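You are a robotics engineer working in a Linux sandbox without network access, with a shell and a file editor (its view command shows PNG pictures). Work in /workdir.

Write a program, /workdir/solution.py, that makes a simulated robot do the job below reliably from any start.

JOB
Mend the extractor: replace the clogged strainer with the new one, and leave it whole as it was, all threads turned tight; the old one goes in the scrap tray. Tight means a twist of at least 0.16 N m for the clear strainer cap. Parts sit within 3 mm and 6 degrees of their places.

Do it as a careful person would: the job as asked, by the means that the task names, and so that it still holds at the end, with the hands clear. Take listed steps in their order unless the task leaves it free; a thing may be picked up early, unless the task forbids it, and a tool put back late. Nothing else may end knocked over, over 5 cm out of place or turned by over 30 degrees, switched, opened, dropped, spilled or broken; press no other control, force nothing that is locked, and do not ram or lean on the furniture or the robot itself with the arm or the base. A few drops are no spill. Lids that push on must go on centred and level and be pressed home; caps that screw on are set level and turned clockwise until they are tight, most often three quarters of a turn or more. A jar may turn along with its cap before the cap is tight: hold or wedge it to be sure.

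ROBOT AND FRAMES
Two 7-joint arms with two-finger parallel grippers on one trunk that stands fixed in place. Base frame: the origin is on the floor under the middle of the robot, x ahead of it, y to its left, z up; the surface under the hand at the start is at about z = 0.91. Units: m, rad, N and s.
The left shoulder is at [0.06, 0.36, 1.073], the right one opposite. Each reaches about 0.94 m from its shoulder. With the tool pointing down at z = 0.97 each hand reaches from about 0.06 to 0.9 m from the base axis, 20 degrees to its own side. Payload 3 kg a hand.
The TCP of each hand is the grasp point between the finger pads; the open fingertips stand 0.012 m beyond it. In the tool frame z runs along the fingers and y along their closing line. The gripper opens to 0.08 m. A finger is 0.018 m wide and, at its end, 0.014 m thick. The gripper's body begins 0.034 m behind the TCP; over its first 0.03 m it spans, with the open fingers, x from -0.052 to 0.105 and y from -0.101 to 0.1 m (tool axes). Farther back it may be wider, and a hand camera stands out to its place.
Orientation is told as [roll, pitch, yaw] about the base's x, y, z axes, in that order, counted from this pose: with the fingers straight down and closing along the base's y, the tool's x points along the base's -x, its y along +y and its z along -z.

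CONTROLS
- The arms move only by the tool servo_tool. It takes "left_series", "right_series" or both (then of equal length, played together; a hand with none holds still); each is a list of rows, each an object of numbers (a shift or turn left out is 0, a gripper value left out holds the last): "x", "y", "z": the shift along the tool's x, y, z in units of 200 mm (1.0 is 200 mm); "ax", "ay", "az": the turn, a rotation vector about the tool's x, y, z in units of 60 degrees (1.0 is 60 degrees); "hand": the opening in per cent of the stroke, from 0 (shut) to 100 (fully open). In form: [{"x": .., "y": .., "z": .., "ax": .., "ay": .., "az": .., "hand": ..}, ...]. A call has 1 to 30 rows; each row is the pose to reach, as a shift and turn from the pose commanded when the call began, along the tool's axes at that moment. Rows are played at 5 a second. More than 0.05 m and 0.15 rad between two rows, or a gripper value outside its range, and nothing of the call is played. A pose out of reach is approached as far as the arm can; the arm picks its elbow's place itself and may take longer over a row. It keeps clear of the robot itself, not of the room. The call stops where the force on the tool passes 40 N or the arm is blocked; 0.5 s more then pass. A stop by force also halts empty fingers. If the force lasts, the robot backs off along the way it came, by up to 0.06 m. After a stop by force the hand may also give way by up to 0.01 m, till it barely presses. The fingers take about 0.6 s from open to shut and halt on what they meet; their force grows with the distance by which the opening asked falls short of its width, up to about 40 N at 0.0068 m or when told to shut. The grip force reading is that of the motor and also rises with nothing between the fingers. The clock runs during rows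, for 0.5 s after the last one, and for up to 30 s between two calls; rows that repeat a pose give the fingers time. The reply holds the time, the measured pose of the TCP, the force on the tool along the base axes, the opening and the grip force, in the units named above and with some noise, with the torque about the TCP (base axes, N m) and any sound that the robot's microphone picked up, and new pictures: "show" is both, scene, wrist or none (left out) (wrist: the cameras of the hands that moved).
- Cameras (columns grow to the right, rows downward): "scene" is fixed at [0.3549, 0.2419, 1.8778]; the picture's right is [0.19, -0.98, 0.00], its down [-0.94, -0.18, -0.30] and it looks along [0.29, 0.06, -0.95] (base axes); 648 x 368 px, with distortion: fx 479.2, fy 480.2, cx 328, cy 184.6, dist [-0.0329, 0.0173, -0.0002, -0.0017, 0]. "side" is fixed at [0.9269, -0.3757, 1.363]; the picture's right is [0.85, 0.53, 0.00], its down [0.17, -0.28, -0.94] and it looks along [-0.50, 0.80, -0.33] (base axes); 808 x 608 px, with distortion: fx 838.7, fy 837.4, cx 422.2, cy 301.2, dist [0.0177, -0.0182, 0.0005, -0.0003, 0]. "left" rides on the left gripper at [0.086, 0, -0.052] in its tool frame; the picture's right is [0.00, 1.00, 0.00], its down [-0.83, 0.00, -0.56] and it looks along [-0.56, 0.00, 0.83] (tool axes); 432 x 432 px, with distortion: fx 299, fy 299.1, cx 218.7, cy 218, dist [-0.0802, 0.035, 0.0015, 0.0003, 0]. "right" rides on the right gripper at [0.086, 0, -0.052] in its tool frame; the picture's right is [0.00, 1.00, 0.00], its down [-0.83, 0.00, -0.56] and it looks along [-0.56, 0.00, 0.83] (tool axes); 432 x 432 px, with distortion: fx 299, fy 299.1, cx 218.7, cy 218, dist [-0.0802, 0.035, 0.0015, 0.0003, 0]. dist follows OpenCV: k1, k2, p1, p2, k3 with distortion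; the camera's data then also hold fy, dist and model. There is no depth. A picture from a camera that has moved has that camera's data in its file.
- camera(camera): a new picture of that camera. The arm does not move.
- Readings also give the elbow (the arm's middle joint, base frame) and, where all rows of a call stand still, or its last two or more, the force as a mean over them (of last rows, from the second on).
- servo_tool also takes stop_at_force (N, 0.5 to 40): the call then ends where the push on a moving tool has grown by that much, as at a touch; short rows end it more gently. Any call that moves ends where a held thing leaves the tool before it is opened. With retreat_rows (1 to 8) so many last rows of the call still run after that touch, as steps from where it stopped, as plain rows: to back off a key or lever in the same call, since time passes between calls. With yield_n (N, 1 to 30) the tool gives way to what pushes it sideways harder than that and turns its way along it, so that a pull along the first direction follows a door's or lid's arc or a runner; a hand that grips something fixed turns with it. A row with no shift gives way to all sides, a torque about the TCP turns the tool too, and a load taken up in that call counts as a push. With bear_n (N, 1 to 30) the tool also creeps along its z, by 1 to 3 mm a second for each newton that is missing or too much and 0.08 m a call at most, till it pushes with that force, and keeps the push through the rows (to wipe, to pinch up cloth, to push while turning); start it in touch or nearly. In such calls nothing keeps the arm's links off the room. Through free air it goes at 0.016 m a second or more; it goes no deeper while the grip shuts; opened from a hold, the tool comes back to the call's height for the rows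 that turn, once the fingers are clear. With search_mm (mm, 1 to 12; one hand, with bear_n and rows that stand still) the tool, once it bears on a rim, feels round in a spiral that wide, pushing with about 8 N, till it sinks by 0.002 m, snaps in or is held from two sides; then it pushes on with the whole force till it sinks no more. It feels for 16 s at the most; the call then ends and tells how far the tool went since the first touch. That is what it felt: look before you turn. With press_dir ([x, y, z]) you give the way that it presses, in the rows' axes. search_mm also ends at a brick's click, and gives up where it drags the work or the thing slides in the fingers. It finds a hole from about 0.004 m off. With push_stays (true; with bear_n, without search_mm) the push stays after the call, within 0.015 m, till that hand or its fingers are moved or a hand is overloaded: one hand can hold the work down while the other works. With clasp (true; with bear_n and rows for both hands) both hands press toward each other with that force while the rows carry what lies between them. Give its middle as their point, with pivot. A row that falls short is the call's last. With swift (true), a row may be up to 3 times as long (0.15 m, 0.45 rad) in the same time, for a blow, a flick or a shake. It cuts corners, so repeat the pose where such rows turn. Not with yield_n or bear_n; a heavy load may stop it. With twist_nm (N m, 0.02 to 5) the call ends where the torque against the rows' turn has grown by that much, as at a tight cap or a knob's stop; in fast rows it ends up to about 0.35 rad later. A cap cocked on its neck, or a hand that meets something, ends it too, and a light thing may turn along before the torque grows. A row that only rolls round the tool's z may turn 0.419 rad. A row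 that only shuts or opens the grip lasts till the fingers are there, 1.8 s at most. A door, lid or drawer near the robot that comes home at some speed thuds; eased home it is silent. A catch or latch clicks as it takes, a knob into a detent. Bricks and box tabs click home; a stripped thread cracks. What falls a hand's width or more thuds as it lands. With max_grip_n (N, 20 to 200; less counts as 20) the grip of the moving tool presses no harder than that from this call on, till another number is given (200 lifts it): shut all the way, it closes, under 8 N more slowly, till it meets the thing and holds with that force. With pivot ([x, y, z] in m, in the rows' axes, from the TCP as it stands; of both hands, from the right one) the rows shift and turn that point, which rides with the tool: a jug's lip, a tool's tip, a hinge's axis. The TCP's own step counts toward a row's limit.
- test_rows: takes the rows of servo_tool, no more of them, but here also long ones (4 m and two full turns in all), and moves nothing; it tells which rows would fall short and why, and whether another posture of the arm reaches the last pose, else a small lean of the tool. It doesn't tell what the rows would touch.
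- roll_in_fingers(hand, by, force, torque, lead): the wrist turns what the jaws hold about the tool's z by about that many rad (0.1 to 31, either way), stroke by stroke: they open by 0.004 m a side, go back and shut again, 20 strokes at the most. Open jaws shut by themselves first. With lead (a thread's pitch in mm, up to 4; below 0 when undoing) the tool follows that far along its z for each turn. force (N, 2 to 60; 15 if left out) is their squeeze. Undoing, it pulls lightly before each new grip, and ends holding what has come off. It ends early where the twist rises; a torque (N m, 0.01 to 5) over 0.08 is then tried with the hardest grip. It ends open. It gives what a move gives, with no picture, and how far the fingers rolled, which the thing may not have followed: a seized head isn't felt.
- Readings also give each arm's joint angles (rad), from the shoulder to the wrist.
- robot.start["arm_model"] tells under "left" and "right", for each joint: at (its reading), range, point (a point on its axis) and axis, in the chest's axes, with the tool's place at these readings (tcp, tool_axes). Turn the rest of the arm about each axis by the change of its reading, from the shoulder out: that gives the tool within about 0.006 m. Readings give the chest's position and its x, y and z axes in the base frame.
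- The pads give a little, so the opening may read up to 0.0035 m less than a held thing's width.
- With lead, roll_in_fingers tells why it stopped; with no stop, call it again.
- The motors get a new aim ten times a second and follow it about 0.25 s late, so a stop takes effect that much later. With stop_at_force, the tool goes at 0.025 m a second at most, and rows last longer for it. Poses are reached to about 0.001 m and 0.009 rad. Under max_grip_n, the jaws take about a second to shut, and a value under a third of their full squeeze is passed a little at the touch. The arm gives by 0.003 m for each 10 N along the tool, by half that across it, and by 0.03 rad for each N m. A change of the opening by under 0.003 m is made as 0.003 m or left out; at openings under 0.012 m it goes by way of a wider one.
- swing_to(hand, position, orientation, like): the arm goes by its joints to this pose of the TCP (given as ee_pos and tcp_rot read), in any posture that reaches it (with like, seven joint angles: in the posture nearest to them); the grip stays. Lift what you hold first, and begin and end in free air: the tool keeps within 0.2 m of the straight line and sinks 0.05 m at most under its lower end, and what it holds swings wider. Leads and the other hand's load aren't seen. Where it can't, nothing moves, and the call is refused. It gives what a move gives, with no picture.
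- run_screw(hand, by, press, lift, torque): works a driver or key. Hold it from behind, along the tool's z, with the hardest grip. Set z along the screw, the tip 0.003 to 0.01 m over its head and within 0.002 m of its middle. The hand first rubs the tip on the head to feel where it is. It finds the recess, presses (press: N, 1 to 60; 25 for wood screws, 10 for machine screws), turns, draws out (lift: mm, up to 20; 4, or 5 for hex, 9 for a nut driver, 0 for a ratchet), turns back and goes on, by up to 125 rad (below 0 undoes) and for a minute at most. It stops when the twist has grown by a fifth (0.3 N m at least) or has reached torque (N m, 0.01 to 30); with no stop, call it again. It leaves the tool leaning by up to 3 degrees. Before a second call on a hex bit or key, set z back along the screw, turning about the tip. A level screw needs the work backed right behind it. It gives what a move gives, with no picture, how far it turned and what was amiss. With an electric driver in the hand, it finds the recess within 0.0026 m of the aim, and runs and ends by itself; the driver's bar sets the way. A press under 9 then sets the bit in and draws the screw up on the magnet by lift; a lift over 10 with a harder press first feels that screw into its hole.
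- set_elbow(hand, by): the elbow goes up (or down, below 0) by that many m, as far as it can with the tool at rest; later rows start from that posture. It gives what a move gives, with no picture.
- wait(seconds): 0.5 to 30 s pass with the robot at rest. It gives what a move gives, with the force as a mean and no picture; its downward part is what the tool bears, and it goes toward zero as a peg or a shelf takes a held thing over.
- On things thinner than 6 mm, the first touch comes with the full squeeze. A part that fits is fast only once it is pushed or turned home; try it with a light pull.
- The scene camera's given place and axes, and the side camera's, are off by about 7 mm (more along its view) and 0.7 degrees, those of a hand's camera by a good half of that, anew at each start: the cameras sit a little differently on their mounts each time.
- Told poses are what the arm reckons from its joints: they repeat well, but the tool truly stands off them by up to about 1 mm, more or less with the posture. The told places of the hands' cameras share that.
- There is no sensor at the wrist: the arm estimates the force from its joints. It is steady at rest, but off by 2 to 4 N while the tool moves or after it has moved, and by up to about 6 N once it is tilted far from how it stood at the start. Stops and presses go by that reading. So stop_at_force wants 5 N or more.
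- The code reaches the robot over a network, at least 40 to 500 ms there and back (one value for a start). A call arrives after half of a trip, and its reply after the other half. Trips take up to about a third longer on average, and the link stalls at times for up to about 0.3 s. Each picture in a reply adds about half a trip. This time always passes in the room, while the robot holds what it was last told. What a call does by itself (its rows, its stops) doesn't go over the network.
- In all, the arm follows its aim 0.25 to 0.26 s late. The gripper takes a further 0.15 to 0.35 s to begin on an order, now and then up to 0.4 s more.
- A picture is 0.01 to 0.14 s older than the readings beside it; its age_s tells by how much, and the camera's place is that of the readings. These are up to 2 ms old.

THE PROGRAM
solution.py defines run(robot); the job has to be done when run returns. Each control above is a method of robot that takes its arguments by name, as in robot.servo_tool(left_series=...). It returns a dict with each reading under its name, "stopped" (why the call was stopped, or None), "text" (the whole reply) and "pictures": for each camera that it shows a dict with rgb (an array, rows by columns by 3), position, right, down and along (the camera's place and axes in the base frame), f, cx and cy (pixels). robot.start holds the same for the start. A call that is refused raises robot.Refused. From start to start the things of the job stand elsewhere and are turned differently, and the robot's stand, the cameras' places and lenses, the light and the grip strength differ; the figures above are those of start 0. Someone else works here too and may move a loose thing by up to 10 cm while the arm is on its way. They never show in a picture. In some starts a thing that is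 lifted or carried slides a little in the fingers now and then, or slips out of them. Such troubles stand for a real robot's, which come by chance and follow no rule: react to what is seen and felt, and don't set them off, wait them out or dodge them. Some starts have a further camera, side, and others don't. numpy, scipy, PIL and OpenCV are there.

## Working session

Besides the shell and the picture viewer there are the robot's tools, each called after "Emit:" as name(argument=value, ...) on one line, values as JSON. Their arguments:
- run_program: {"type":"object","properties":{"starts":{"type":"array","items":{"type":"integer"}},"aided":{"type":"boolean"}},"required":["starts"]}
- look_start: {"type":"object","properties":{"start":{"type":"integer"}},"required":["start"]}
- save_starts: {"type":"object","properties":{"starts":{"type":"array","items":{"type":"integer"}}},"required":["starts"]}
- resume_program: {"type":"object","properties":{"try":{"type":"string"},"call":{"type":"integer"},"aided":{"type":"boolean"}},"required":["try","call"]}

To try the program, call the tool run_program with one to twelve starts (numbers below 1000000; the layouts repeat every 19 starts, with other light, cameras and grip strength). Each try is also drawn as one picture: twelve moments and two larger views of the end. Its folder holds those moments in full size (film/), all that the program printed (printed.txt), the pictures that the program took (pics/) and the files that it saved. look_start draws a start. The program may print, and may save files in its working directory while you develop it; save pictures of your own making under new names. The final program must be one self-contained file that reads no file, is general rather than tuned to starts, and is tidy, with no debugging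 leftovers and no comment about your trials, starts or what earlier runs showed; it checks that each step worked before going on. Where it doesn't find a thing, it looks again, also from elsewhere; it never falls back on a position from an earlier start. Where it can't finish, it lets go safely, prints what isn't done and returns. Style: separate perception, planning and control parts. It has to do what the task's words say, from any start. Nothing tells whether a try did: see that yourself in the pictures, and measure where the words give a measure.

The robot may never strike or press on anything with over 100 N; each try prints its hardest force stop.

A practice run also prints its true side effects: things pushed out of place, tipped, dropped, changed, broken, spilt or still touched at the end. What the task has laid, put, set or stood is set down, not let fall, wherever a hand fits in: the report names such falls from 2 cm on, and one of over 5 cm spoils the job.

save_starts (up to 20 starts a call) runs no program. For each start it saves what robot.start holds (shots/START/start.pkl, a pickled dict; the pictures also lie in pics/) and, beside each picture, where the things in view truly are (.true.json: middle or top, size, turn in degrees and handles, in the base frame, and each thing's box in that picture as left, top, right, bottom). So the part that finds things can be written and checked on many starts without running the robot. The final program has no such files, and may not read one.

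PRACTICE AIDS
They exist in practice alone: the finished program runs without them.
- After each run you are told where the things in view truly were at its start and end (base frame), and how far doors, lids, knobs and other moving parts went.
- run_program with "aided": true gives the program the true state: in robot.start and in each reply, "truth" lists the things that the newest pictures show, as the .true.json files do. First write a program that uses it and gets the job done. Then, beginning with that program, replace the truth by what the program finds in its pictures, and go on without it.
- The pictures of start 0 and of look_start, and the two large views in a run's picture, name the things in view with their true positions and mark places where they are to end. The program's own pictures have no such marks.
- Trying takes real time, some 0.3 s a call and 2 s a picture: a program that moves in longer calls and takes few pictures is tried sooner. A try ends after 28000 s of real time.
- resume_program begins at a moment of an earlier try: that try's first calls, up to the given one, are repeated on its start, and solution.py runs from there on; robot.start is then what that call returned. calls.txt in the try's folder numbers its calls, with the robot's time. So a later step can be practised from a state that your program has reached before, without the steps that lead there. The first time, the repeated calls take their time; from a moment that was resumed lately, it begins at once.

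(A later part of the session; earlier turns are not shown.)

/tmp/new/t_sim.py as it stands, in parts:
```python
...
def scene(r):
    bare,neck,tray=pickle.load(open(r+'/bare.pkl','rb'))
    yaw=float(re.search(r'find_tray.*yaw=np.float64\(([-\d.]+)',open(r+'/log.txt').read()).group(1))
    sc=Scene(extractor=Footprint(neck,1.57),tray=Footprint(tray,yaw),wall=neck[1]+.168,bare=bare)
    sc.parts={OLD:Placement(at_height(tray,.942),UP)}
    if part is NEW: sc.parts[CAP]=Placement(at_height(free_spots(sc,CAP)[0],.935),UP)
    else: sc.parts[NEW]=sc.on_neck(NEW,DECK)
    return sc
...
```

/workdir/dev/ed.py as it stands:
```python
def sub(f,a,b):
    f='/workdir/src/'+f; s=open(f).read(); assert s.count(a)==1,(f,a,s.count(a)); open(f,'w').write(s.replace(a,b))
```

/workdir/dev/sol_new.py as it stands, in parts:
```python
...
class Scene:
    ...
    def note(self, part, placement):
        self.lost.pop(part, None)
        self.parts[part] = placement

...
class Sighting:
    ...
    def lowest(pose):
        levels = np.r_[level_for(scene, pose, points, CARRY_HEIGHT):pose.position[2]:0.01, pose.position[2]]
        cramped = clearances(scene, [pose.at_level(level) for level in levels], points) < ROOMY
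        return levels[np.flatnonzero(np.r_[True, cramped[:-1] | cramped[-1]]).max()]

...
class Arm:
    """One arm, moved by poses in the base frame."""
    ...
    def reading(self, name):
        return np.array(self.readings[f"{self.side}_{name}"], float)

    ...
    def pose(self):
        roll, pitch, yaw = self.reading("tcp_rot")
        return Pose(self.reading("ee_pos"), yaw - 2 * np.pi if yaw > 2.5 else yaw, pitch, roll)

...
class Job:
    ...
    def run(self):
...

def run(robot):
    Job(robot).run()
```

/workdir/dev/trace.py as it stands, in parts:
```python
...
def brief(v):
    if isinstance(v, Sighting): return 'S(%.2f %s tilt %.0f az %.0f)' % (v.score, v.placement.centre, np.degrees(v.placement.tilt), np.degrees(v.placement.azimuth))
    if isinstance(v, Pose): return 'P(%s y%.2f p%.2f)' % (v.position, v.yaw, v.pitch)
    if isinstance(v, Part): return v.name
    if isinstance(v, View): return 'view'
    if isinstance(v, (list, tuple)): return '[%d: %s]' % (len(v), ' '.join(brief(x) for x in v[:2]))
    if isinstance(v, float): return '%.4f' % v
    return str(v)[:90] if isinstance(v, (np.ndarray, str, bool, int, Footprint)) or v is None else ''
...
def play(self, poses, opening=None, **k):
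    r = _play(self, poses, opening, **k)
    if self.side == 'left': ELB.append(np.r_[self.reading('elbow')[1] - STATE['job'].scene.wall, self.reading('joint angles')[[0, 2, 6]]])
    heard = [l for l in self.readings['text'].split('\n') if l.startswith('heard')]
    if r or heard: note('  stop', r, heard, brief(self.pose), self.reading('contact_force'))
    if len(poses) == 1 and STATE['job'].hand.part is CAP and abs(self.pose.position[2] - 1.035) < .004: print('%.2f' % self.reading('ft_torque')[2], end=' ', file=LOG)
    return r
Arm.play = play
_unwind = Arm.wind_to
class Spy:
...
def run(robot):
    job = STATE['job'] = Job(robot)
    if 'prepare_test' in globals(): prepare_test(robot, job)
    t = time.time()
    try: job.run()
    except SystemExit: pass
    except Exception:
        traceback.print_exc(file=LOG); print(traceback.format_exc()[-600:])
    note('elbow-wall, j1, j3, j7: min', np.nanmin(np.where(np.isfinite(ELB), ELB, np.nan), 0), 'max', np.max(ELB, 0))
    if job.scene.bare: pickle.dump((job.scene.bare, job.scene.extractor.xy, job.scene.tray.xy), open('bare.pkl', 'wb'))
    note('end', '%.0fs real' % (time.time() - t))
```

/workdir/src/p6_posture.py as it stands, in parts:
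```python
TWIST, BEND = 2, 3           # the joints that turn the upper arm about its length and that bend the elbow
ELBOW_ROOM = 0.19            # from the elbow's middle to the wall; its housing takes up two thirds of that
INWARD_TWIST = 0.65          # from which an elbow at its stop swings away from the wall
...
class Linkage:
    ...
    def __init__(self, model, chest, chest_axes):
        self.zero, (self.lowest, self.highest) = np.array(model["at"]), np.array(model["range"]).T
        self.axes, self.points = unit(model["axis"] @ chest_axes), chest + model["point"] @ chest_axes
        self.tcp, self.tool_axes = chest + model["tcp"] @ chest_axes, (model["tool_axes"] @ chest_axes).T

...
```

```bash
cd /workdir; python3 - <<'E'
import sys; sys.path.insert(0,'dev')
from ed import sub
sub('p6_posture.py','''ELBOW_ROOM =''','''STRAIGHT_BEND = 0.55         # the elbow's angle with the arm all but stretched out
ELBOW_ROOM =''')
sub('p6_posture.py','''        self.axes, self.points =''','''        self.lowest[BEND] = STRAIGHT_BEND
        self.axes, self.points =''')
s=open('dev/trace.py').read()
a=s.index('_unwind = Arm.wind_to'); b=s.index('def run(robot):')
s=s[:a]+'''_swing = Arm.swing_through
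def swing(self, postures):
    q, p = self.reading('joint angles'), self.pose
    _swing(self, postures)
    note('  swing', len(postures), q[:3].round(2), '->', self.reading('joint angles')[:3].round(2), 'wanted', postures[-1][:3].round(2), brief(self.pose), 'off %.4f' % np.linalg.norm(p.position - self.pose.position), self.readings['stopped'])
Arm.swing_through = swing
_es = elbow_swing
def elbow_swing(scene, linkage, joints, start, goal):
    r = _es(scene, linkage, joints, start, goal)
    if r[0] > 3: note('  strain %.1f' % r[0], len(r[1]), brief(start), brief(goal))
    return r
'''+s[b:]
s=s.replace("if l.startswith('heard')]","if l.startswith('heard') or 'leant' in l]")
s=s.replace("    if job.scene.bare:","    print('elbow-wall max %.3f' % np.max(ELB, 0)[0], [l for l in job.arm.readings['text'].split('\\n') if 'hardest' in l])\n    if job.scene.bare:")
open('dev/trace.py','w').write(s)
E
python3 build.py; cp solution.py dev/sol_new.py; python3 dev/t_post2.py; python3 dev/t_post.py | tail -9;  python3 build.py dev/trace.py; cat dev/x_cases.py dev/x_drop1.py
```

```text
1939 lines; longest 119
(0.78, 0.392) worst elbow-wall -0.167 cpu max 0.14 moves 108 swings 5 refused 0 elbow z min 1.14 y min 0.19 twist 0.93
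(0.68, 0.442) worst elbow-wall -0.191 cpu max 0.09 moves 112 swings 4 refused 0 elbow z min 1.22 y min 0.23 twist 0.91
(0.63, 0.392) worst elbow-wall -0.148 cpu max 0.12 moves 115 swings 9 refused 0 elbow z min 1.23 y min 0.22 twist 0.91
    misfit [-0.03  0.02 -0.01 -0.   -0.01 -0.  ] [ 0.08 -0.48  0.59  3.04 -0.06  0.22  0.81]
    misfit [-0.02  0.02 -0.01 -0.   -0.   -0.  ] [ 0.22 -0.64  0.45  3.04 -0.    0.39  0.74]
(0.43, 0.492) worst elbow-wall -0.191 cpu max 0.11 moves 113 swings 16 refused 0 elbow z min 1.07 y min 0.04 twist 1.25
    misfit [-0.03  0.01 -0.01 -0.   -0.01 -0.  ] [-0.31 -0.47  0.54  3.04 -0.14  0.23 -2.27]
    misfit [-0.03  0.01 -0.01 -0.   -0.01 -0.  ] [-0.16 -0.63  0.41  3.04 -0.08  0.4  -2.34]
(0.48, 0.392) worst elbow-wall -0.156 cpu max 0.16 moves 115 swings 23 refused 0 elbow z min 1.14 y min 0.05 twist 1.01
074 rms 0.0026 max 0.0094
075 rms 0.0191 max 0.1071
(0.78, 0.392) worst elbow-wall -0.167 cpu max 0.02
(0.68, 0.442) worst elbow-wall -0.220 cpu max 0.01
(0.63, 0.392) worst elbow-wall -0.184 cpu max 0.01
   swing before tray yaw 0.2->0.2 4 [-0.27 -0.52 -0.06] -> [-1.2  -0.71  0.7 ] cost 2.3
   swing before cap2 yaw 0.2->0.2 4 [-1.25 -0.73  0.73] -> [-0.33 -0.52 -0.01] cost 1.0
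(0.43, 0.492) worst elbow-wall -0.263 cpu max 0.08
(0.48, 0.392) worst elbow-wall -0.174 cpu max 0.02
2002 lines; longest 242
CASES = [1, 2, 2, 3]
def prepare_test(robot, job):
    rng = np.random.default_rng(int(robot.start['pictures']['left']['rgb'].astype(np.int64).sum()))
    cases = CASES if 'CASES' in globals() else [0, 1, 2, 3]
    plan = {int(rng.choice(cases)): float(rng.choice([.1, .15, .2, .25, .3, .4, .5, .65]))}
    moved = [None, 'new', 'tray', 'ex0', 'ex1', 'ex2', 'ex3'][rng.integers(7)] if 'MOVED' in globals() else None
    if moved: plan = dict(list(plan.items())[:1])
    print('PLAN', plan, moved)
    stage = {'k': -1}
    def shift():
        a = rng.uniform(0, 6.28); d = rng.uniform(.04, .08) * np.array([np.cos(a), -abs(np.sin(a)) if moved[:2] == 'ex' else np.sin(a)])
        note('FORCED BELIEF', moved, d); return d
    for k, n in enumerate(['take_cap_off', 'discard_old_strainer', 'insert_new_strainer', 'screw_cap_on']):
        def wrap(f, k):
            def g():
                sc = job.scene
                if stage['k'] != k:
                    if moved == 'new' and k == 2: sc.parts[NEW].centre[:2] += shift()
                    if moved == 'tray' and k == 1: sc.tray = Footprint(sc.tray.xy + shift(), sc.tray.yaw)
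                    if moved == 'ex%d' % k: sc.move_extractor(Footprint(sc.extractor.xy + shift(), sc.extractor.yaw))
                stage['k'] = k; return f()
            return g
        setattr(job, n, wrap(getattr(job, n), k))
    travel = job.hand.travel
    def forced(goal, opening=None):
        h = job.hand
        if h.part and stage['k'] in plan:
            share = plan.pop(stage['k'])
            poses = through([h.arm.pose] + sagged(job.scene, h.route_to(goal), h.points()), .005, .045); n = int(round(share * len(poses)))
            if n: h.arm.play(poses[:n])
            rest = poses[n:n + 3] if share else []
            rest = rest + [(rest or [h.arm.pose])[-1]] * 2
            h.arm.play(rest, h.part.width + .007)
            note('FORCED DROP', h.part.name, share, brief(h.arm.pose))
            h.arm.set_fingers(0.0)
            raise Setback('forced drop')
        return travel(goal, opening)
    job.hand.travel = forced
```

Emit:
run_program(starts=[554,573,715,734])

```text
start 554: the program ran to its end; ended at 551 s after 244 calls; force stops 0; side effects: none; picture: runs/076_start554/film.png
truly, at the start (base frame, m): strainer middle [0.701, 0.129, 0.938], turned -168.0 degrees; clear strainer cap middle [0.78, 0.392, 1.02], turned -90.0 degrees; clogged strainer middle [0.78, 0.392, 1.013], turned -90.0 degrees; scrap top [0.772, 0.262, 0.914], turned 141.0 degrees
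truly, at the end (base frame, m): strainer middle [0.778, 0.391, 1.013], turned -168.0 degrees; clear strainer cap middle [0.779, 0.391, 1.02], turned -41.0 degrees; clogged strainer middle [0.77, 0.26, 0.942], turned -86.0 degrees; scrap top [0.772, 0.262, 0.914], turned 141.0 degrees; extractor middle [0.779, 0.434, 0.964], turned -91.0 degrees; scrap tray middle [0.772, 0.262, 0.922], turned 141.0 degrees; kitchen scale tare button middle [1.064, 0.365, 0.929], slid to -0.0 (shut 0.0, open 0.002); medium measuring cylinder middle [1.1, 0.18, 1.01], turned -90.0 degrees; top wide drawer middle [0.822, 0.225, 0.752], slid to 0.0 (shut 0.0, open 0.42); kitchen scale middle [1.15, 0.42, 0.919], turned -90.0 degrees
truly, parts that move: kitchen scale tare button slides from 0 (shut) to 2 (open) mm: -0 at the start, -0 to -0 on the way, -0 at the end; top wide drawer slides from 0 (shut) to 420 (open) mm: 0 at the start, 0 to 0 on the way, 0 at the end; middle wide drawer slides from 0 (shut) to 420 (open) mm: 0 at the start, 0 to 0 on the way, 0 at the end
The extractor is mended.
elbow-wall max -0.165 []

start 573: the program ran to its end; ended at 626 s after 302 calls; force stops 0; side effects: none; picture: runs/076_start573/film.png
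truly, at the start (base frame, m): strainer middle [0.701, 0.129, 0.938], turned -168.0 degrees; clear strainer cap middle [0.78, 0.392, 1.02], turned -90.0 degrees; clogged strainer middle [0.78, 0.392, 1.013], turned -90.0 degrees; scrap top [0.772, 0.262, 0.914], turned 141.0 degrees
truly, at the end (base frame, m): strainer middle [0.78, 0.392, 1.013], turned -170.0 degrees; clear strainer cap middle [0.781, 0.392, 1.02], turned -96.0 degrees; clogged strainer middle [0.773, 0.259, 0.942], turned -85.0 degrees; scrap top [0.772, 0.262, 0.914], turned 141.0 degrees; extractor middle [0.781, 0.435, 0.964], turned -91.0 degrees; scrap tray middle [0.772, 0.262, 0.922], turned 141.0 degrees; kitchen scale tare button middle [1.064, 0.365, 0.929], slid to -0.0 (shut 0.0, open 0.002); medium measuring cylinder middle [1.1, 0.18, 1.01], turned -90.0 degrees; top wide drawer middle [0.822, 0.225, 0.752], slid to 0.0 (shut 0.0, open 0.42); kitchen scale middle [1.15, 0.42, 0.919], turned -90.0 degrees
truly, parts that move: kitchen scale tare button slides from 0 (shut) to 2 (open) mm: -0 at the start, -0 to -0 on the way, -0 at the end; top wide drawer slides from 0 (shut) to 420 (open) mm: 0 at the start, 0 to 0 on the way, 0 at the end; middle wide drawer slides from 0 (shut) to 420 (open) mm: 0 at the start, 0 to 0 on the way, 0 at the end
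Setback: the cap is not where it was.
Setback: the cap has to be taken anew.
The extractor is mended.
elbow-wall max -0.175 []

start 715: the program ran to its end; ended at 500 s after 256 calls; force stops 0; side effects: none; picture: runs/076_start715/film.png
truly, at the start (base frame, m): strainer middle [0.309, 0.481, 0.938], turned 180.0 degrees; clear strainer cap middle [0.43, 0.492, 1.02], turned -90.0 degrees; clogged strainer middle [0.43, 0.492, 1.013], turned -90.0 degrees; scrap top [0.311, 0.337, 0.914], turned -158.0 degrees; dirty beaker middle [0.58, 0.01, 0.946], turned -30.0 degrees; extractor middle [0.43, 0.535, 0.964], turned -90.0 degrees; scrap tray middle [0.311, 0.337, 0.922], turned -158.0 degrees; medium measuring cylinder middle [0.75, 0.28, 1.01], turned -90.0 degrees
truly, at the end (base frame, m): strainer middle [0.428, 0.49, 1.013], turned 180.0 degrees; clear strainer cap middle [0.429, 0.491, 1.02], turned -39.0 degrees; clogged strainer middle [0.309, 0.335, 0.942], turned -132.0 degrees; scrap top [0.311, 0.337, 0.914], turned -158.0 degrees; extractor middle [0.43, 0.534, 0.964], turned -91.0 degrees; scrap tray middle [0.311, 0.337, 0.922], turned -158.0 degrees; kitchen scale tare button middle [0.714, 0.465, 0.929], slid to -0.0 (shut 0.0, open 0.002); medium measuring cylinder middle [0.75, 0.28, 1.01], turned -90.0 degrees; kitchen scale middle [0.8, 0.52, 0.919], turned -90.0 degrees
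truly, parts that move: kitchen scale tare button slides from 0 (shut) to 2 (open) mm: -0 at the start, -0 to -0 on the way, -0 at the end; middle wide drawer slides from 0 (shut) to 420 (open) mm: 0 at the start, 0 to 0 on the way, 0 at the end
The extractor is mended.
elbow-wall max -0.246 []

start 734: the program ran to its end; ended at 516 s after 238 calls; force stops 0; side effects: none; picture: runs/076_start734/film.png
truly, at the start (base frame, m): strainer middle [0.309, 0.481, 0.938], turned 180.0 degrees; clear strainer cap middle [0.43, 0.492, 1.02], turned -90.0 degrees; clogged strainer middle [0.43, 0.492, 1.013], turned -90.0 degrees; scrap top [0.311, 0.337, 0.914], turned -158.0 degrees; extractor middle [0.43, 0.535, 0.964], turned -90.0 degrees; dirty beaker middle [0.58, 0.01, 0.946], turned -30.0 degrees; scrap tray middle [0.311, 0.337, 0.922], turned -158.0 degrees; medium measuring cylinder middle [0.75, 0.28, 1.01], turned -90.0 degrees
truly, at the end (base frame, m): strainer middle [0.43, 0.492, 1.013], turned 180.0 degrees; clear strainer cap middle [0.43, 0.492, 1.02], turned -41.0 degrees; clogged strainer middle [0.307, 0.337, 0.942], turned -131.0 degrees; scrap top [0.311, 0.337, 0.914], turned -158.0 degrees; extractor middle [0.43, 0.535, 0.964], turned -90.0 degrees; scrap tray middle [0.311, 0.337, 0.922], turned -158.0 degrees; kitchen scale tare button middle [0.714, 0.465, 0.929], slid to -0.0 (shut 0.0, open 0.002); kitchen scale middle [0.8, 0.52, 0.919], turned -90.0 degrees
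truly, parts that move: kitchen scale tare button slides from 0 (shut) to 2 (open) mm: -0 at the start, -0 to -0 on the way, -0 at the end; top wide drawer slides from 0 (shut) to 420 (open) mm: 0 at the start, 0 to 0 on the way, 0 at the end
The extractor is mended.
elbow-wall max -0.250 []
```

```bash
cd /workdir; for s in 554 573 715 734; do echo == $s; grep -E "swing|strain|leant|elbow-wall" runs/076_start$s/log.txt | cut -c1-200; done; grep -n -B12 -A22 "SETBACK\|recover" runs/076_start573/log.txt | sed -n 30,75p | cut -c1-200
```

```text
== 554
  46.2 search_part new strainer -> [2: S(0.85 [0.7004 0.1285 0.9377] tilt 0 az 80) S(0.67 [1.1098 0.1787 0.938 ] tilt 0 az -40)]  (1s)
 220.3 fit_near clogged strainer -> S(0.72 [0.778  0.3915 1.0128] tilt 0 az 45)  (0s)
 223.0 fit_near clogged strainer -> S(0.59 [0.7777 0.3915 1.0128] tilt 0 az 23)  (0s)
 232.9 fit_near clogged strainer -> S(0.50 [0.7791 0.3931 1.0125] tilt 0 az 33)  (0s)
 237.4 grip clogged strainer -> None | P([0.7775 0.3914 1.0297] y0.90 p0.01) w 0.0267 F [ 0.1  1.1 -1.4] Tz -0.01 hold -0.0003 0.0169 0.009 foot 0.0749 (4s)
 241.6 set_down_poses clogged strainer -> [17: P([0.7714 0.2625 0.9588] y1.10 p0.01) P([0.7715 0.2625 0.9588] y1.40 p0.01)]  (0s)
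 251.9 fit_held clogged strainer -> S(0.53 [0.7724 0.2654 0.9849] tilt 1 az 101)  (1s)
 251.9 set_down_poses clogged strainer -> [18: P([0.7681 0.2589 0.9592] y1.00 p-0.01) P([0.7689 0.2585 0.9592] y1.30 p-0.01)]  (0s)
 255.4 fit_held clogged strainer -> S(0.52 [0.7686 0.262  0.9759] tilt 0 az -83)  (1s)
 265.6 fit_near clogged strainer -> S(0.68 [0.7694 0.2618 0.9414] tilt 0 az -33)  (0s)
 267.7 fit_near clogged strainer -> S(0.74 [0.7691 0.2613 0.9411] tilt 0 az -142)  (0s)
 272.4 fit_near new strainer -> S(0.88 [0.7009 0.1293 0.9366] tilt 0 az 88)  (0s)
 275.1 fit_near new strainer -> S(0.85 [0.7008 0.1294 0.9371] tilt 0 az 92)  (0s)
 285.0 fit_near new strainer -> S(0.82 [0.7008 0.1295 0.9376] tilt 0 az 28)  (0s)
 288.9 grip new strainer -> None | P([0.7008 0.129  0.955 ] y0.20 p0.00) w 0.0270 F [0.4 1.5 1.3] Tz -0.13 hold -0.0002 0.0179 0.002 foot -0.0008 (3s)
 308.6 fit_held new strainer -> S(0.63 [0.779  0.3926 1.0735] tilt 1 az 19)  (1s)
 312.3 fit_held new strainer -> S(0.68 [0.7789 0.3918 1.0475] tilt 1 az 18)  (1s)
 324.5 fit_near new strainer -> S(0.70 [0.7789 0.3916 1.0121] tilt 0 az 177)  (0s)
 550.6 elbow-wall, j1, j3, j7: min [-0.2752 -0.216  -0.353  -1.531 ] max [-0.1653  0.325   0.211   1.705 ]
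== 573
  41.2 search_part new strainer -> [2: S(0.86 [0.7009 0.1279 0.9378] tilt 0 az 89) S(0.64 [1.1112 0.177  0.9373] tilt 0 az 30)]  (1s)
 200.5 fit_near clogged strainer -> S(0.69 [0.7806 0.3906 1.0129] tilt 0 az 13)  (0s)
 202.7 fit_near clogged strainer -> S(0.59 [0.7801 0.3904 1.0129] tilt 0 az 14)  (0s)
 211.4 fit_near clogged strainer -> S(0.52 [0.7812 0.3915 1.0129] tilt 0 az 3)  (0s)
 215.5 grip clogged strainer -> None | P([0.7803 0.3898 1.0292] y0.90 p-0.01) w 0.0267 F [ 0.9 -1.1  0.9] Tz 0.02 hold -0.0003 0.0163 -0.005 foot 0.0750 (3s)
 219.2 set_down_poses clogged strainer -> [19: P([0.7725 0.2613 0.9582] y1.10 p-0.01) P([0.7726 0.2613 0.9582] y1.40 p-0.01)]  (0s)
 229.1 fit_held clogged strainer -> S(0.63 [0.7743 0.2624 0.9858] tilt 1 az 64)  (1s)
 229.1 set_down_poses clogged strainer -> [19: P([0.7723 0.2587 0.9582] y1.00 p-0.01) P([0.7724 0.2586 0.9582] y1.30 p-0.01)]  (0s)
 232.0 fit_held clogged strainer -> S(0.61 [0.7737 0.2601 0.975 ] tilt 0 az 35)  (1s)
 241.3 fit_near clogged strainer -> S(0.68 [0.7738 0.2588 0.9416] tilt 1 az 82)  (0s)
 243.0 fit_near clogged strainer -> S(0.70 [0.7732 0.2578 0.9415] tilt 1 az -131)  (0s)
 247.0 fit_near new strainer -> S(0.89 [0.7018 0.1282 0.9368] tilt 0 az 140)  (0s)
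 249.2 fit_near new strainer -> S(0.87 [0.7019 0.1281 0.9374] tilt 0 az 168)  (0s)
 257.8 fit_near new strainer -> S(0.78 [0.7018 0.128  0.938 ] tilt 0 az 2)  (0s)
 261.7 grip new strainer -> None | P([0.702  0.1278 0.9549] y0.20 p-0.01) w 0.0270 F [ 1.4  0.8 -1.4] Tz 0.23 hold 0.0001 0.0175 -0.004 foot -0.0005 (3s)
 280.6 fit_held new strainer -> S(0.67 [0.7817 0.3905 1.0743] tilt 1 az -27)  (1s)
 283.7 fit_held new strainer -> S(0.73 [0.7819 0.3898 1.0472] tilt 2 az -6)  (1s)
 294.7 fit_near new strainer -> S(0.68 [0.7801 0.3907 1.0122] tilt 0 az -144)  (0s)
 455.2   swing 2 [-0.01  0.13  0.07] -> [ 0.43  0.14 -0.41] wanted [ 0.46  0.14 -0.44] P([0.661  0.3311 1.1311] y0.50 p0.00) off 0.0003 None
 625.6 elbow-wall, j1, j3, j7: min [-0.2811 -0.122  -0.49   -1.569 ] max [-0.1751  0.387   0.175   1.855 ]
== 715
  38.8 search_part new strainer -> [2: S(0.87 [0.3098 0.48   0.9381] tilt 0 az 158) S(0.67 [0.761  0.2764 0.9387] tilt 0 az 106)]  (1s)
 196.5 fit_near clogged strainer -> S(0.74 [0.4293 0.4889 1.0133] tilt 0 az 55)  (0s)
 198.6 fit_near clogged strainer -> S(0.64 [0.4289 0.4885 1.0138] tilt 0 az 33)  (0s)
 207.2 fit_near clogged strainer -> S(0.52 [0.4293 0.4895 1.0133] tilt 0 az 32)  (0s)
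 210.8 grip clogged strainer -> None | P([0.4291 0.4885 1.0306] y0.90 p0.00) w 0.0268 F [-1.8  0.9  1.1] Tz -0.07 hold 0.0001 0.0168 -0.000 foot 0.0755 (3s)
 214.7 set_down_poses clogged strainer -> [17: P([0.3113 0.3364 0.9591] y0.20 p-0.00) P([0.3113 0.3364 0.9591] y-0.10 p-0.00)]  (0s)
 227.0 fit_held clogged strainer -> S(0.66 [0.3142 0.3366 0.9856] tilt 1 az 7)  (1s)
 227.0 set_down_poses clogged strainer -> [17: P([0.3069 0.3347 0.9597] y0.20 p-0.02) P([0.3068 0.3354 0.9597] y-0.10 p-0.02)]  (0s)
 229.8 fit_held clogged strainer -> S(0.65 [0.3103 0.3345 0.9756] tilt 0 az -121)  (1s)
 239.0 fit_near clogged strainer -> S(0.71 [0.31   0.3343 0.9417] tilt 1 az 16)  (0s)
 240.5 fit_near clogged strainer -> S(0.81 [0.3094 0.3337 0.9416] tilt 1 az 178)  (0s)
 243.8 fit_near new strainer -> S(0.90 [0.3106 0.48   0.937 ] tilt 0 az 165)  (0s)
 245.9 fit_near new strainer -> S(0.88 [0.3105 0.48   0.9374] tilt 0 az 169)  (0s)
 252.3 fit_near new strainer -> S(0.88 [0.3102 0.4799 0.9381] tilt 0 az 171)  (0s)
 255.8 grip new strainer -> None | P([0.311  0.4794 0.9544] y0.20 p-0.10) w 0.0264 F [-2.3 -0.4  0.2] Tz -0.12 hold 0.0021 0.0169 -0.099 foot -0.0009 (3s)
 266.2   swing 4 [-1.34 -1.25  0.58] -> [-0.48 -1.    0.01] wanted [-0.49 -1.    0.02] P([0.3107 0.4798 1.1303] y0.20 p-0.10) off 0.0002 None
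 273.8 fit_held new strainer -> S(0.71 [0.4303 0.4899 1.0734] tilt 0 az 47)  (1s)
 276.8 fit_held new strainer -> S(0.70 [0.4297 0.4889 1.0481] tilt 0 az -72)  (1s)
 287.2 fit_near new strainer -> S(0.64 [0.4295 0.4891 1.0123] tilt 0 az 172)  (0s)
 500.2 elbow-wall, j1, j3, j7: min [-0.5806 -1.34   -0.408  -1.475 ] max [-0.2464  0.138   1.084   1.417 ]
== 734
  42.6 search_part new strainer -> [2: S(0.87 [0.3092 0.4827 0.9368] tilt 0 az -166) S(0.66 [0.7594 0.2822 0.9372] tilt 0 az 51)]  (1s)
 210.0 fit_near clogged strainer -> S(0.73 [0.4302 0.4923 1.0125] tilt 0 az 42)  (0s)
 212.4 fit_near clogged strainer -> S(0.57 [0.43   0.4923 1.0125] tilt 0 az 18)  (0s)
 221.8 fit_near clogged strainer -> S(0.48 [0.4307 0.4931 1.0118] tilt 0 az -2)  (0s)
 225.4 grip clogged strainer -> None | P([0.4304 0.493  1.0295] y0.90 p-0.01) w 0.0267 F [2.7 1.4 0.1] Tz -0.03 hold 0.0009 0.0170 -0.005 foot 0.0751 (3s)
 229.3 set_down_poses clogged strainer -> [17: P([0.3117 0.3391 0.9584] y0.20 p-0.01) P([0.3117 0.3389 0.9584] y-0.10 p-0.01)]  (0s)
 242.0 fit_held clogged strainer -> S(0.61 [0.311  0.3397 0.9857] tilt 1 az 155)  (1s)
 242.0 set_down_poses clogged strainer -> [17: P([0.3089 0.3373 0.9584] y0.20 p-0.01) P([0.3089 0.3371 0.9584] y-0.10 p-0.01)]  (0s)
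 245.2 fit_held clogged strainer -> S(0.62 [0.3106 0.3381 0.9743] tilt 1 az -3)  (1s)
 254.9 fit_near clogged strainer -> S(0.64 [0.3086 0.3375 0.9415] tilt 0 az 116)  (0s)
 256.7 fit_near clogged strainer -> S(0.75 [0.3078 0.3374 0.9413] tilt 0 az -178)  (0s)
 260.6 fit_near new strainer -> S(0.89 [0.3103 0.4818 0.9369] tilt 0 az -169)  (0s)
 263.1 fit_near new strainer -> S(0.89 [0.3104 0.482  0.9371] tilt 0 az -174)  (0s)
 272.5 fit_near new strainer -> S(0.87 [0.3106 0.4818 0.9378] tilt 0 az -176)  (0s)
 276.0 grip new strainer -> None | P([0.3105 0.4825 0.9541] y0.20 p-0.10) w 0.0265 F [1.3 0.7 0.1] Tz 0.02 hold 0.0018 0.0169 -0.096 foot -0.0004 (3s)
 287.2   swing 4 [-1.33 -1.23  0.57] -> [-0.48 -1.    0.01] wanted [-0.48 -1.   -0.  ] P([0.3101 0.4818 1.1302] y0.20 p-0.10) off 0.0007 None
 294.8 fit_held new strainer -> S(0.69 [0.4312 0.4926 1.0693] tilt 1 az 35)  (1s)
 298.1 fit_held new strainer -> S(0.72 [0.4294 0.4925 1.0469] tilt 0 az -172)  (1s)
 309.1 fit_near new strainer -> S(0.63 [0.4296 0.4927 1.0115] tilt 0 az 164)  (0s)
 515.6 elbow-wall, j1, j3, j7: min [-0.5838 -1.33   -0.483  -1.485 ] max [-0.2503  0.229   1.112   1.459 ]
91- 390.2 lower  -> 0.0001 | P([0.6611 0.3312 0.9424] y0.20 p-0.30) w 0.0499 F [ 2.  -0.8  0.9] Tz 0.38 hold 0.0024 0.0071 -0.300 foot 0.0001 (16s)
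92- 391.9 fit_near cap -> S(0.71 [0.6612 0.3306 0.9354] tilt 0 az 137)  (0s)
93- 393.5 release  -> None | P([0.6612 0.331  0.9973] y0.19 p-0.30) w 0.0738 F [ 2.3 -0.9 -0.8] Tz 0.30  (3s)
94- 393.5 fit_near cap -> S(0.85 [0.6614 0.3305 0.9348] tilt 0 az 159)  (0s)
95: 396.0 recover  -> None | P([0.6613 0.331  0.9972] y0.19 p-0.30) w 0.0738 F [ 2.2 -0.8 -0.8] Tz 0.30  (1s)
96- 399.8 find_extractor  -> Footprint(xy=array([0.7835, 0.3907]), yaw=np.float64(1.627))  (0s)
97- 399.8 find_tray  -> Footprint(xy=array([0.7721, 0.2606]), yaw=np.float64(2.4450000000000003))  (0s)
98- 416.8 search_part cap -> [1: S(0.80 [0.6619 0.3309 0.9346] tilt 0 az -117)]  (13s)
99- 416.8 first_reached  -> P([0.6619 0.3309 0.9426] y0.50 p0.00) | P([0.6333 0.2585 1.0222] y1.20 p-0.50) w 0.0800 F [ 1.5 -0.7 -0.7] Tz 0.18  (5s)
100- 433.3 fit_near cap -> S(0.88 [0.6617 0.3306 0.9346] tilt 0 az -123)  (0s)
101- 435.3 fit_near cap -> S(0.88 [0.6616 0.3306 0.9349] tilt 0 az -134)  (0s)
102- 442.9 fit_near cap -> S(0.80 [0.6615 0.3305 0.935 ] tilt 0 az -137)  (0s)
103- 446.7 grip cap -> None | P([0.6623 0.3308 0.9424] y0.50 p0.00) w 0.0490 F [ 0.5  1.  -0.2] Tz 0.19 hold 0.0007 0.0075 0.000 foot 0.0000 (3s)
104- 450.4 lift  -> None | P([0.6615 0.3309 0.9756] y0.50 p0.00) w 0.0490 F [ 1.4 -0.6 -3.1] Tz 0.11 hold 0.0007 0.0075 0.000 foot 0.0332 (4s)
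105- 455.2   swing 2 [-0.01  0.13  0.07] -> [ 0.43  0.14 -0.41] wanted [ 0.46  0.14 -0.44] P([0.661  0.3311 1.1311] y0.50 p0.00) off 0.0003 None
106- 462.8 fit_held cap -> S(0.55 [0.7821 0.3903 1.0889] tilt 0 az 100)  (1s)
107- 462.8 check_hold  -> view | P([0.7813 0.3909 1.0956] y1.50 p0.00) w 0.0490 F [ 1.2  1.  -1.1] Tz 0.10 hold 0.0007 0.0075 0.000 foot 0.1532 (2s)
108- 462.8 fit_near flange -> S(0.73 [0.7809 0.3914 0.989 ] tilt 0 az 104)  (0s)
109- 466.8 fit_held cap -> S(0.51 [0.7818 0.3902 1.0626] tilt 1 az 86)  (1s)
110- 466.8 check_hold  -> view | P([0.7811 0.3912 1.0697] y1.50 p0.00) w 0.0490 F [1.4 1.4 0.5] Tz 0.15 hold 0.0007 0.0075 0.000 foot 0.1273 (1s)
111- 473.9   stop stopped in row 17 (left hand): the force on the tool changed by as much as was asked; the commanded pose now lies on the row's line, as far along as the tool got [] P([0.7813 0.3916 
112- 475.3   stop stopped in row 4 (left hand): the force on the tool changed by as much as was asked; the commanded pose now lies on the row's line, as far along as the tool got [] P([0.7812 0.3916 1
113- 475.3 lower  -> 0.0078 | P([0.7812 0.3916 1.0432] y1.50 p-0.00) w 0.0490 F [-0.4 -0.1 -0.4] Tz 0.12 hold 0.0007 0.0075 0.000 foot 0.1008 (12s)
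114- 478.4   stop stopped in row 5 (left hand): it sank and bears again, or is held from two sides; the commanded pose is now the measured one [] P([0.7803 0.3912 1.0373] y1.50 p-0.00) [-0.5  0.6  0.2
115- 478.4 feel_for_opening  -> None | P([0.7803 0.3912 1.0373] y1.50 p-0.00) w 0.0487 F [-0.5  0.6  0.2] Tz 0.11 hold 0.0007 0.0075 0.000 foot 0.0949 (4s)
116- 484.1 start_thread  -> None | P([0.7803 0.3911 1.0356] y-1.20 p-0.00) w 0.0487 F [0.  3.7 4.5] Tz 0.21 hold 0.0007 0.0075 0.000 foot 0.0932 (9s)
117- 498.5 regrip_cap  -> None | P([0.7805 0.3904 1.0357] y1.50 p0.00) w 0.0487 F [ 1.8 -0.2 -1.2] Tz 0.15 hold 0.0000 0.0080 0.000 foot 0.0928 (11s)
```

```bash
cd /workdir && ls && wc -l src/*.py
```

```text
build.py
dev
log.txt
mont.py
mont2.py
mt.py
pics
runs
shots
solution.py
src
start0
summ.py
v
  187 src/p0_head.py
   73 src/p1_view.py
  158 src/p2_outline.py
  129 src/p3_scene.py
  159 src/p4_find.py
   66 src/p5_calibrate.py
  357 src/p6_plan.py
   82 src/p6_posture.py
  126 src/p7_arm.py
  253 src/p8_hand.py
  328 src/p9_job.py
 1918 total
```

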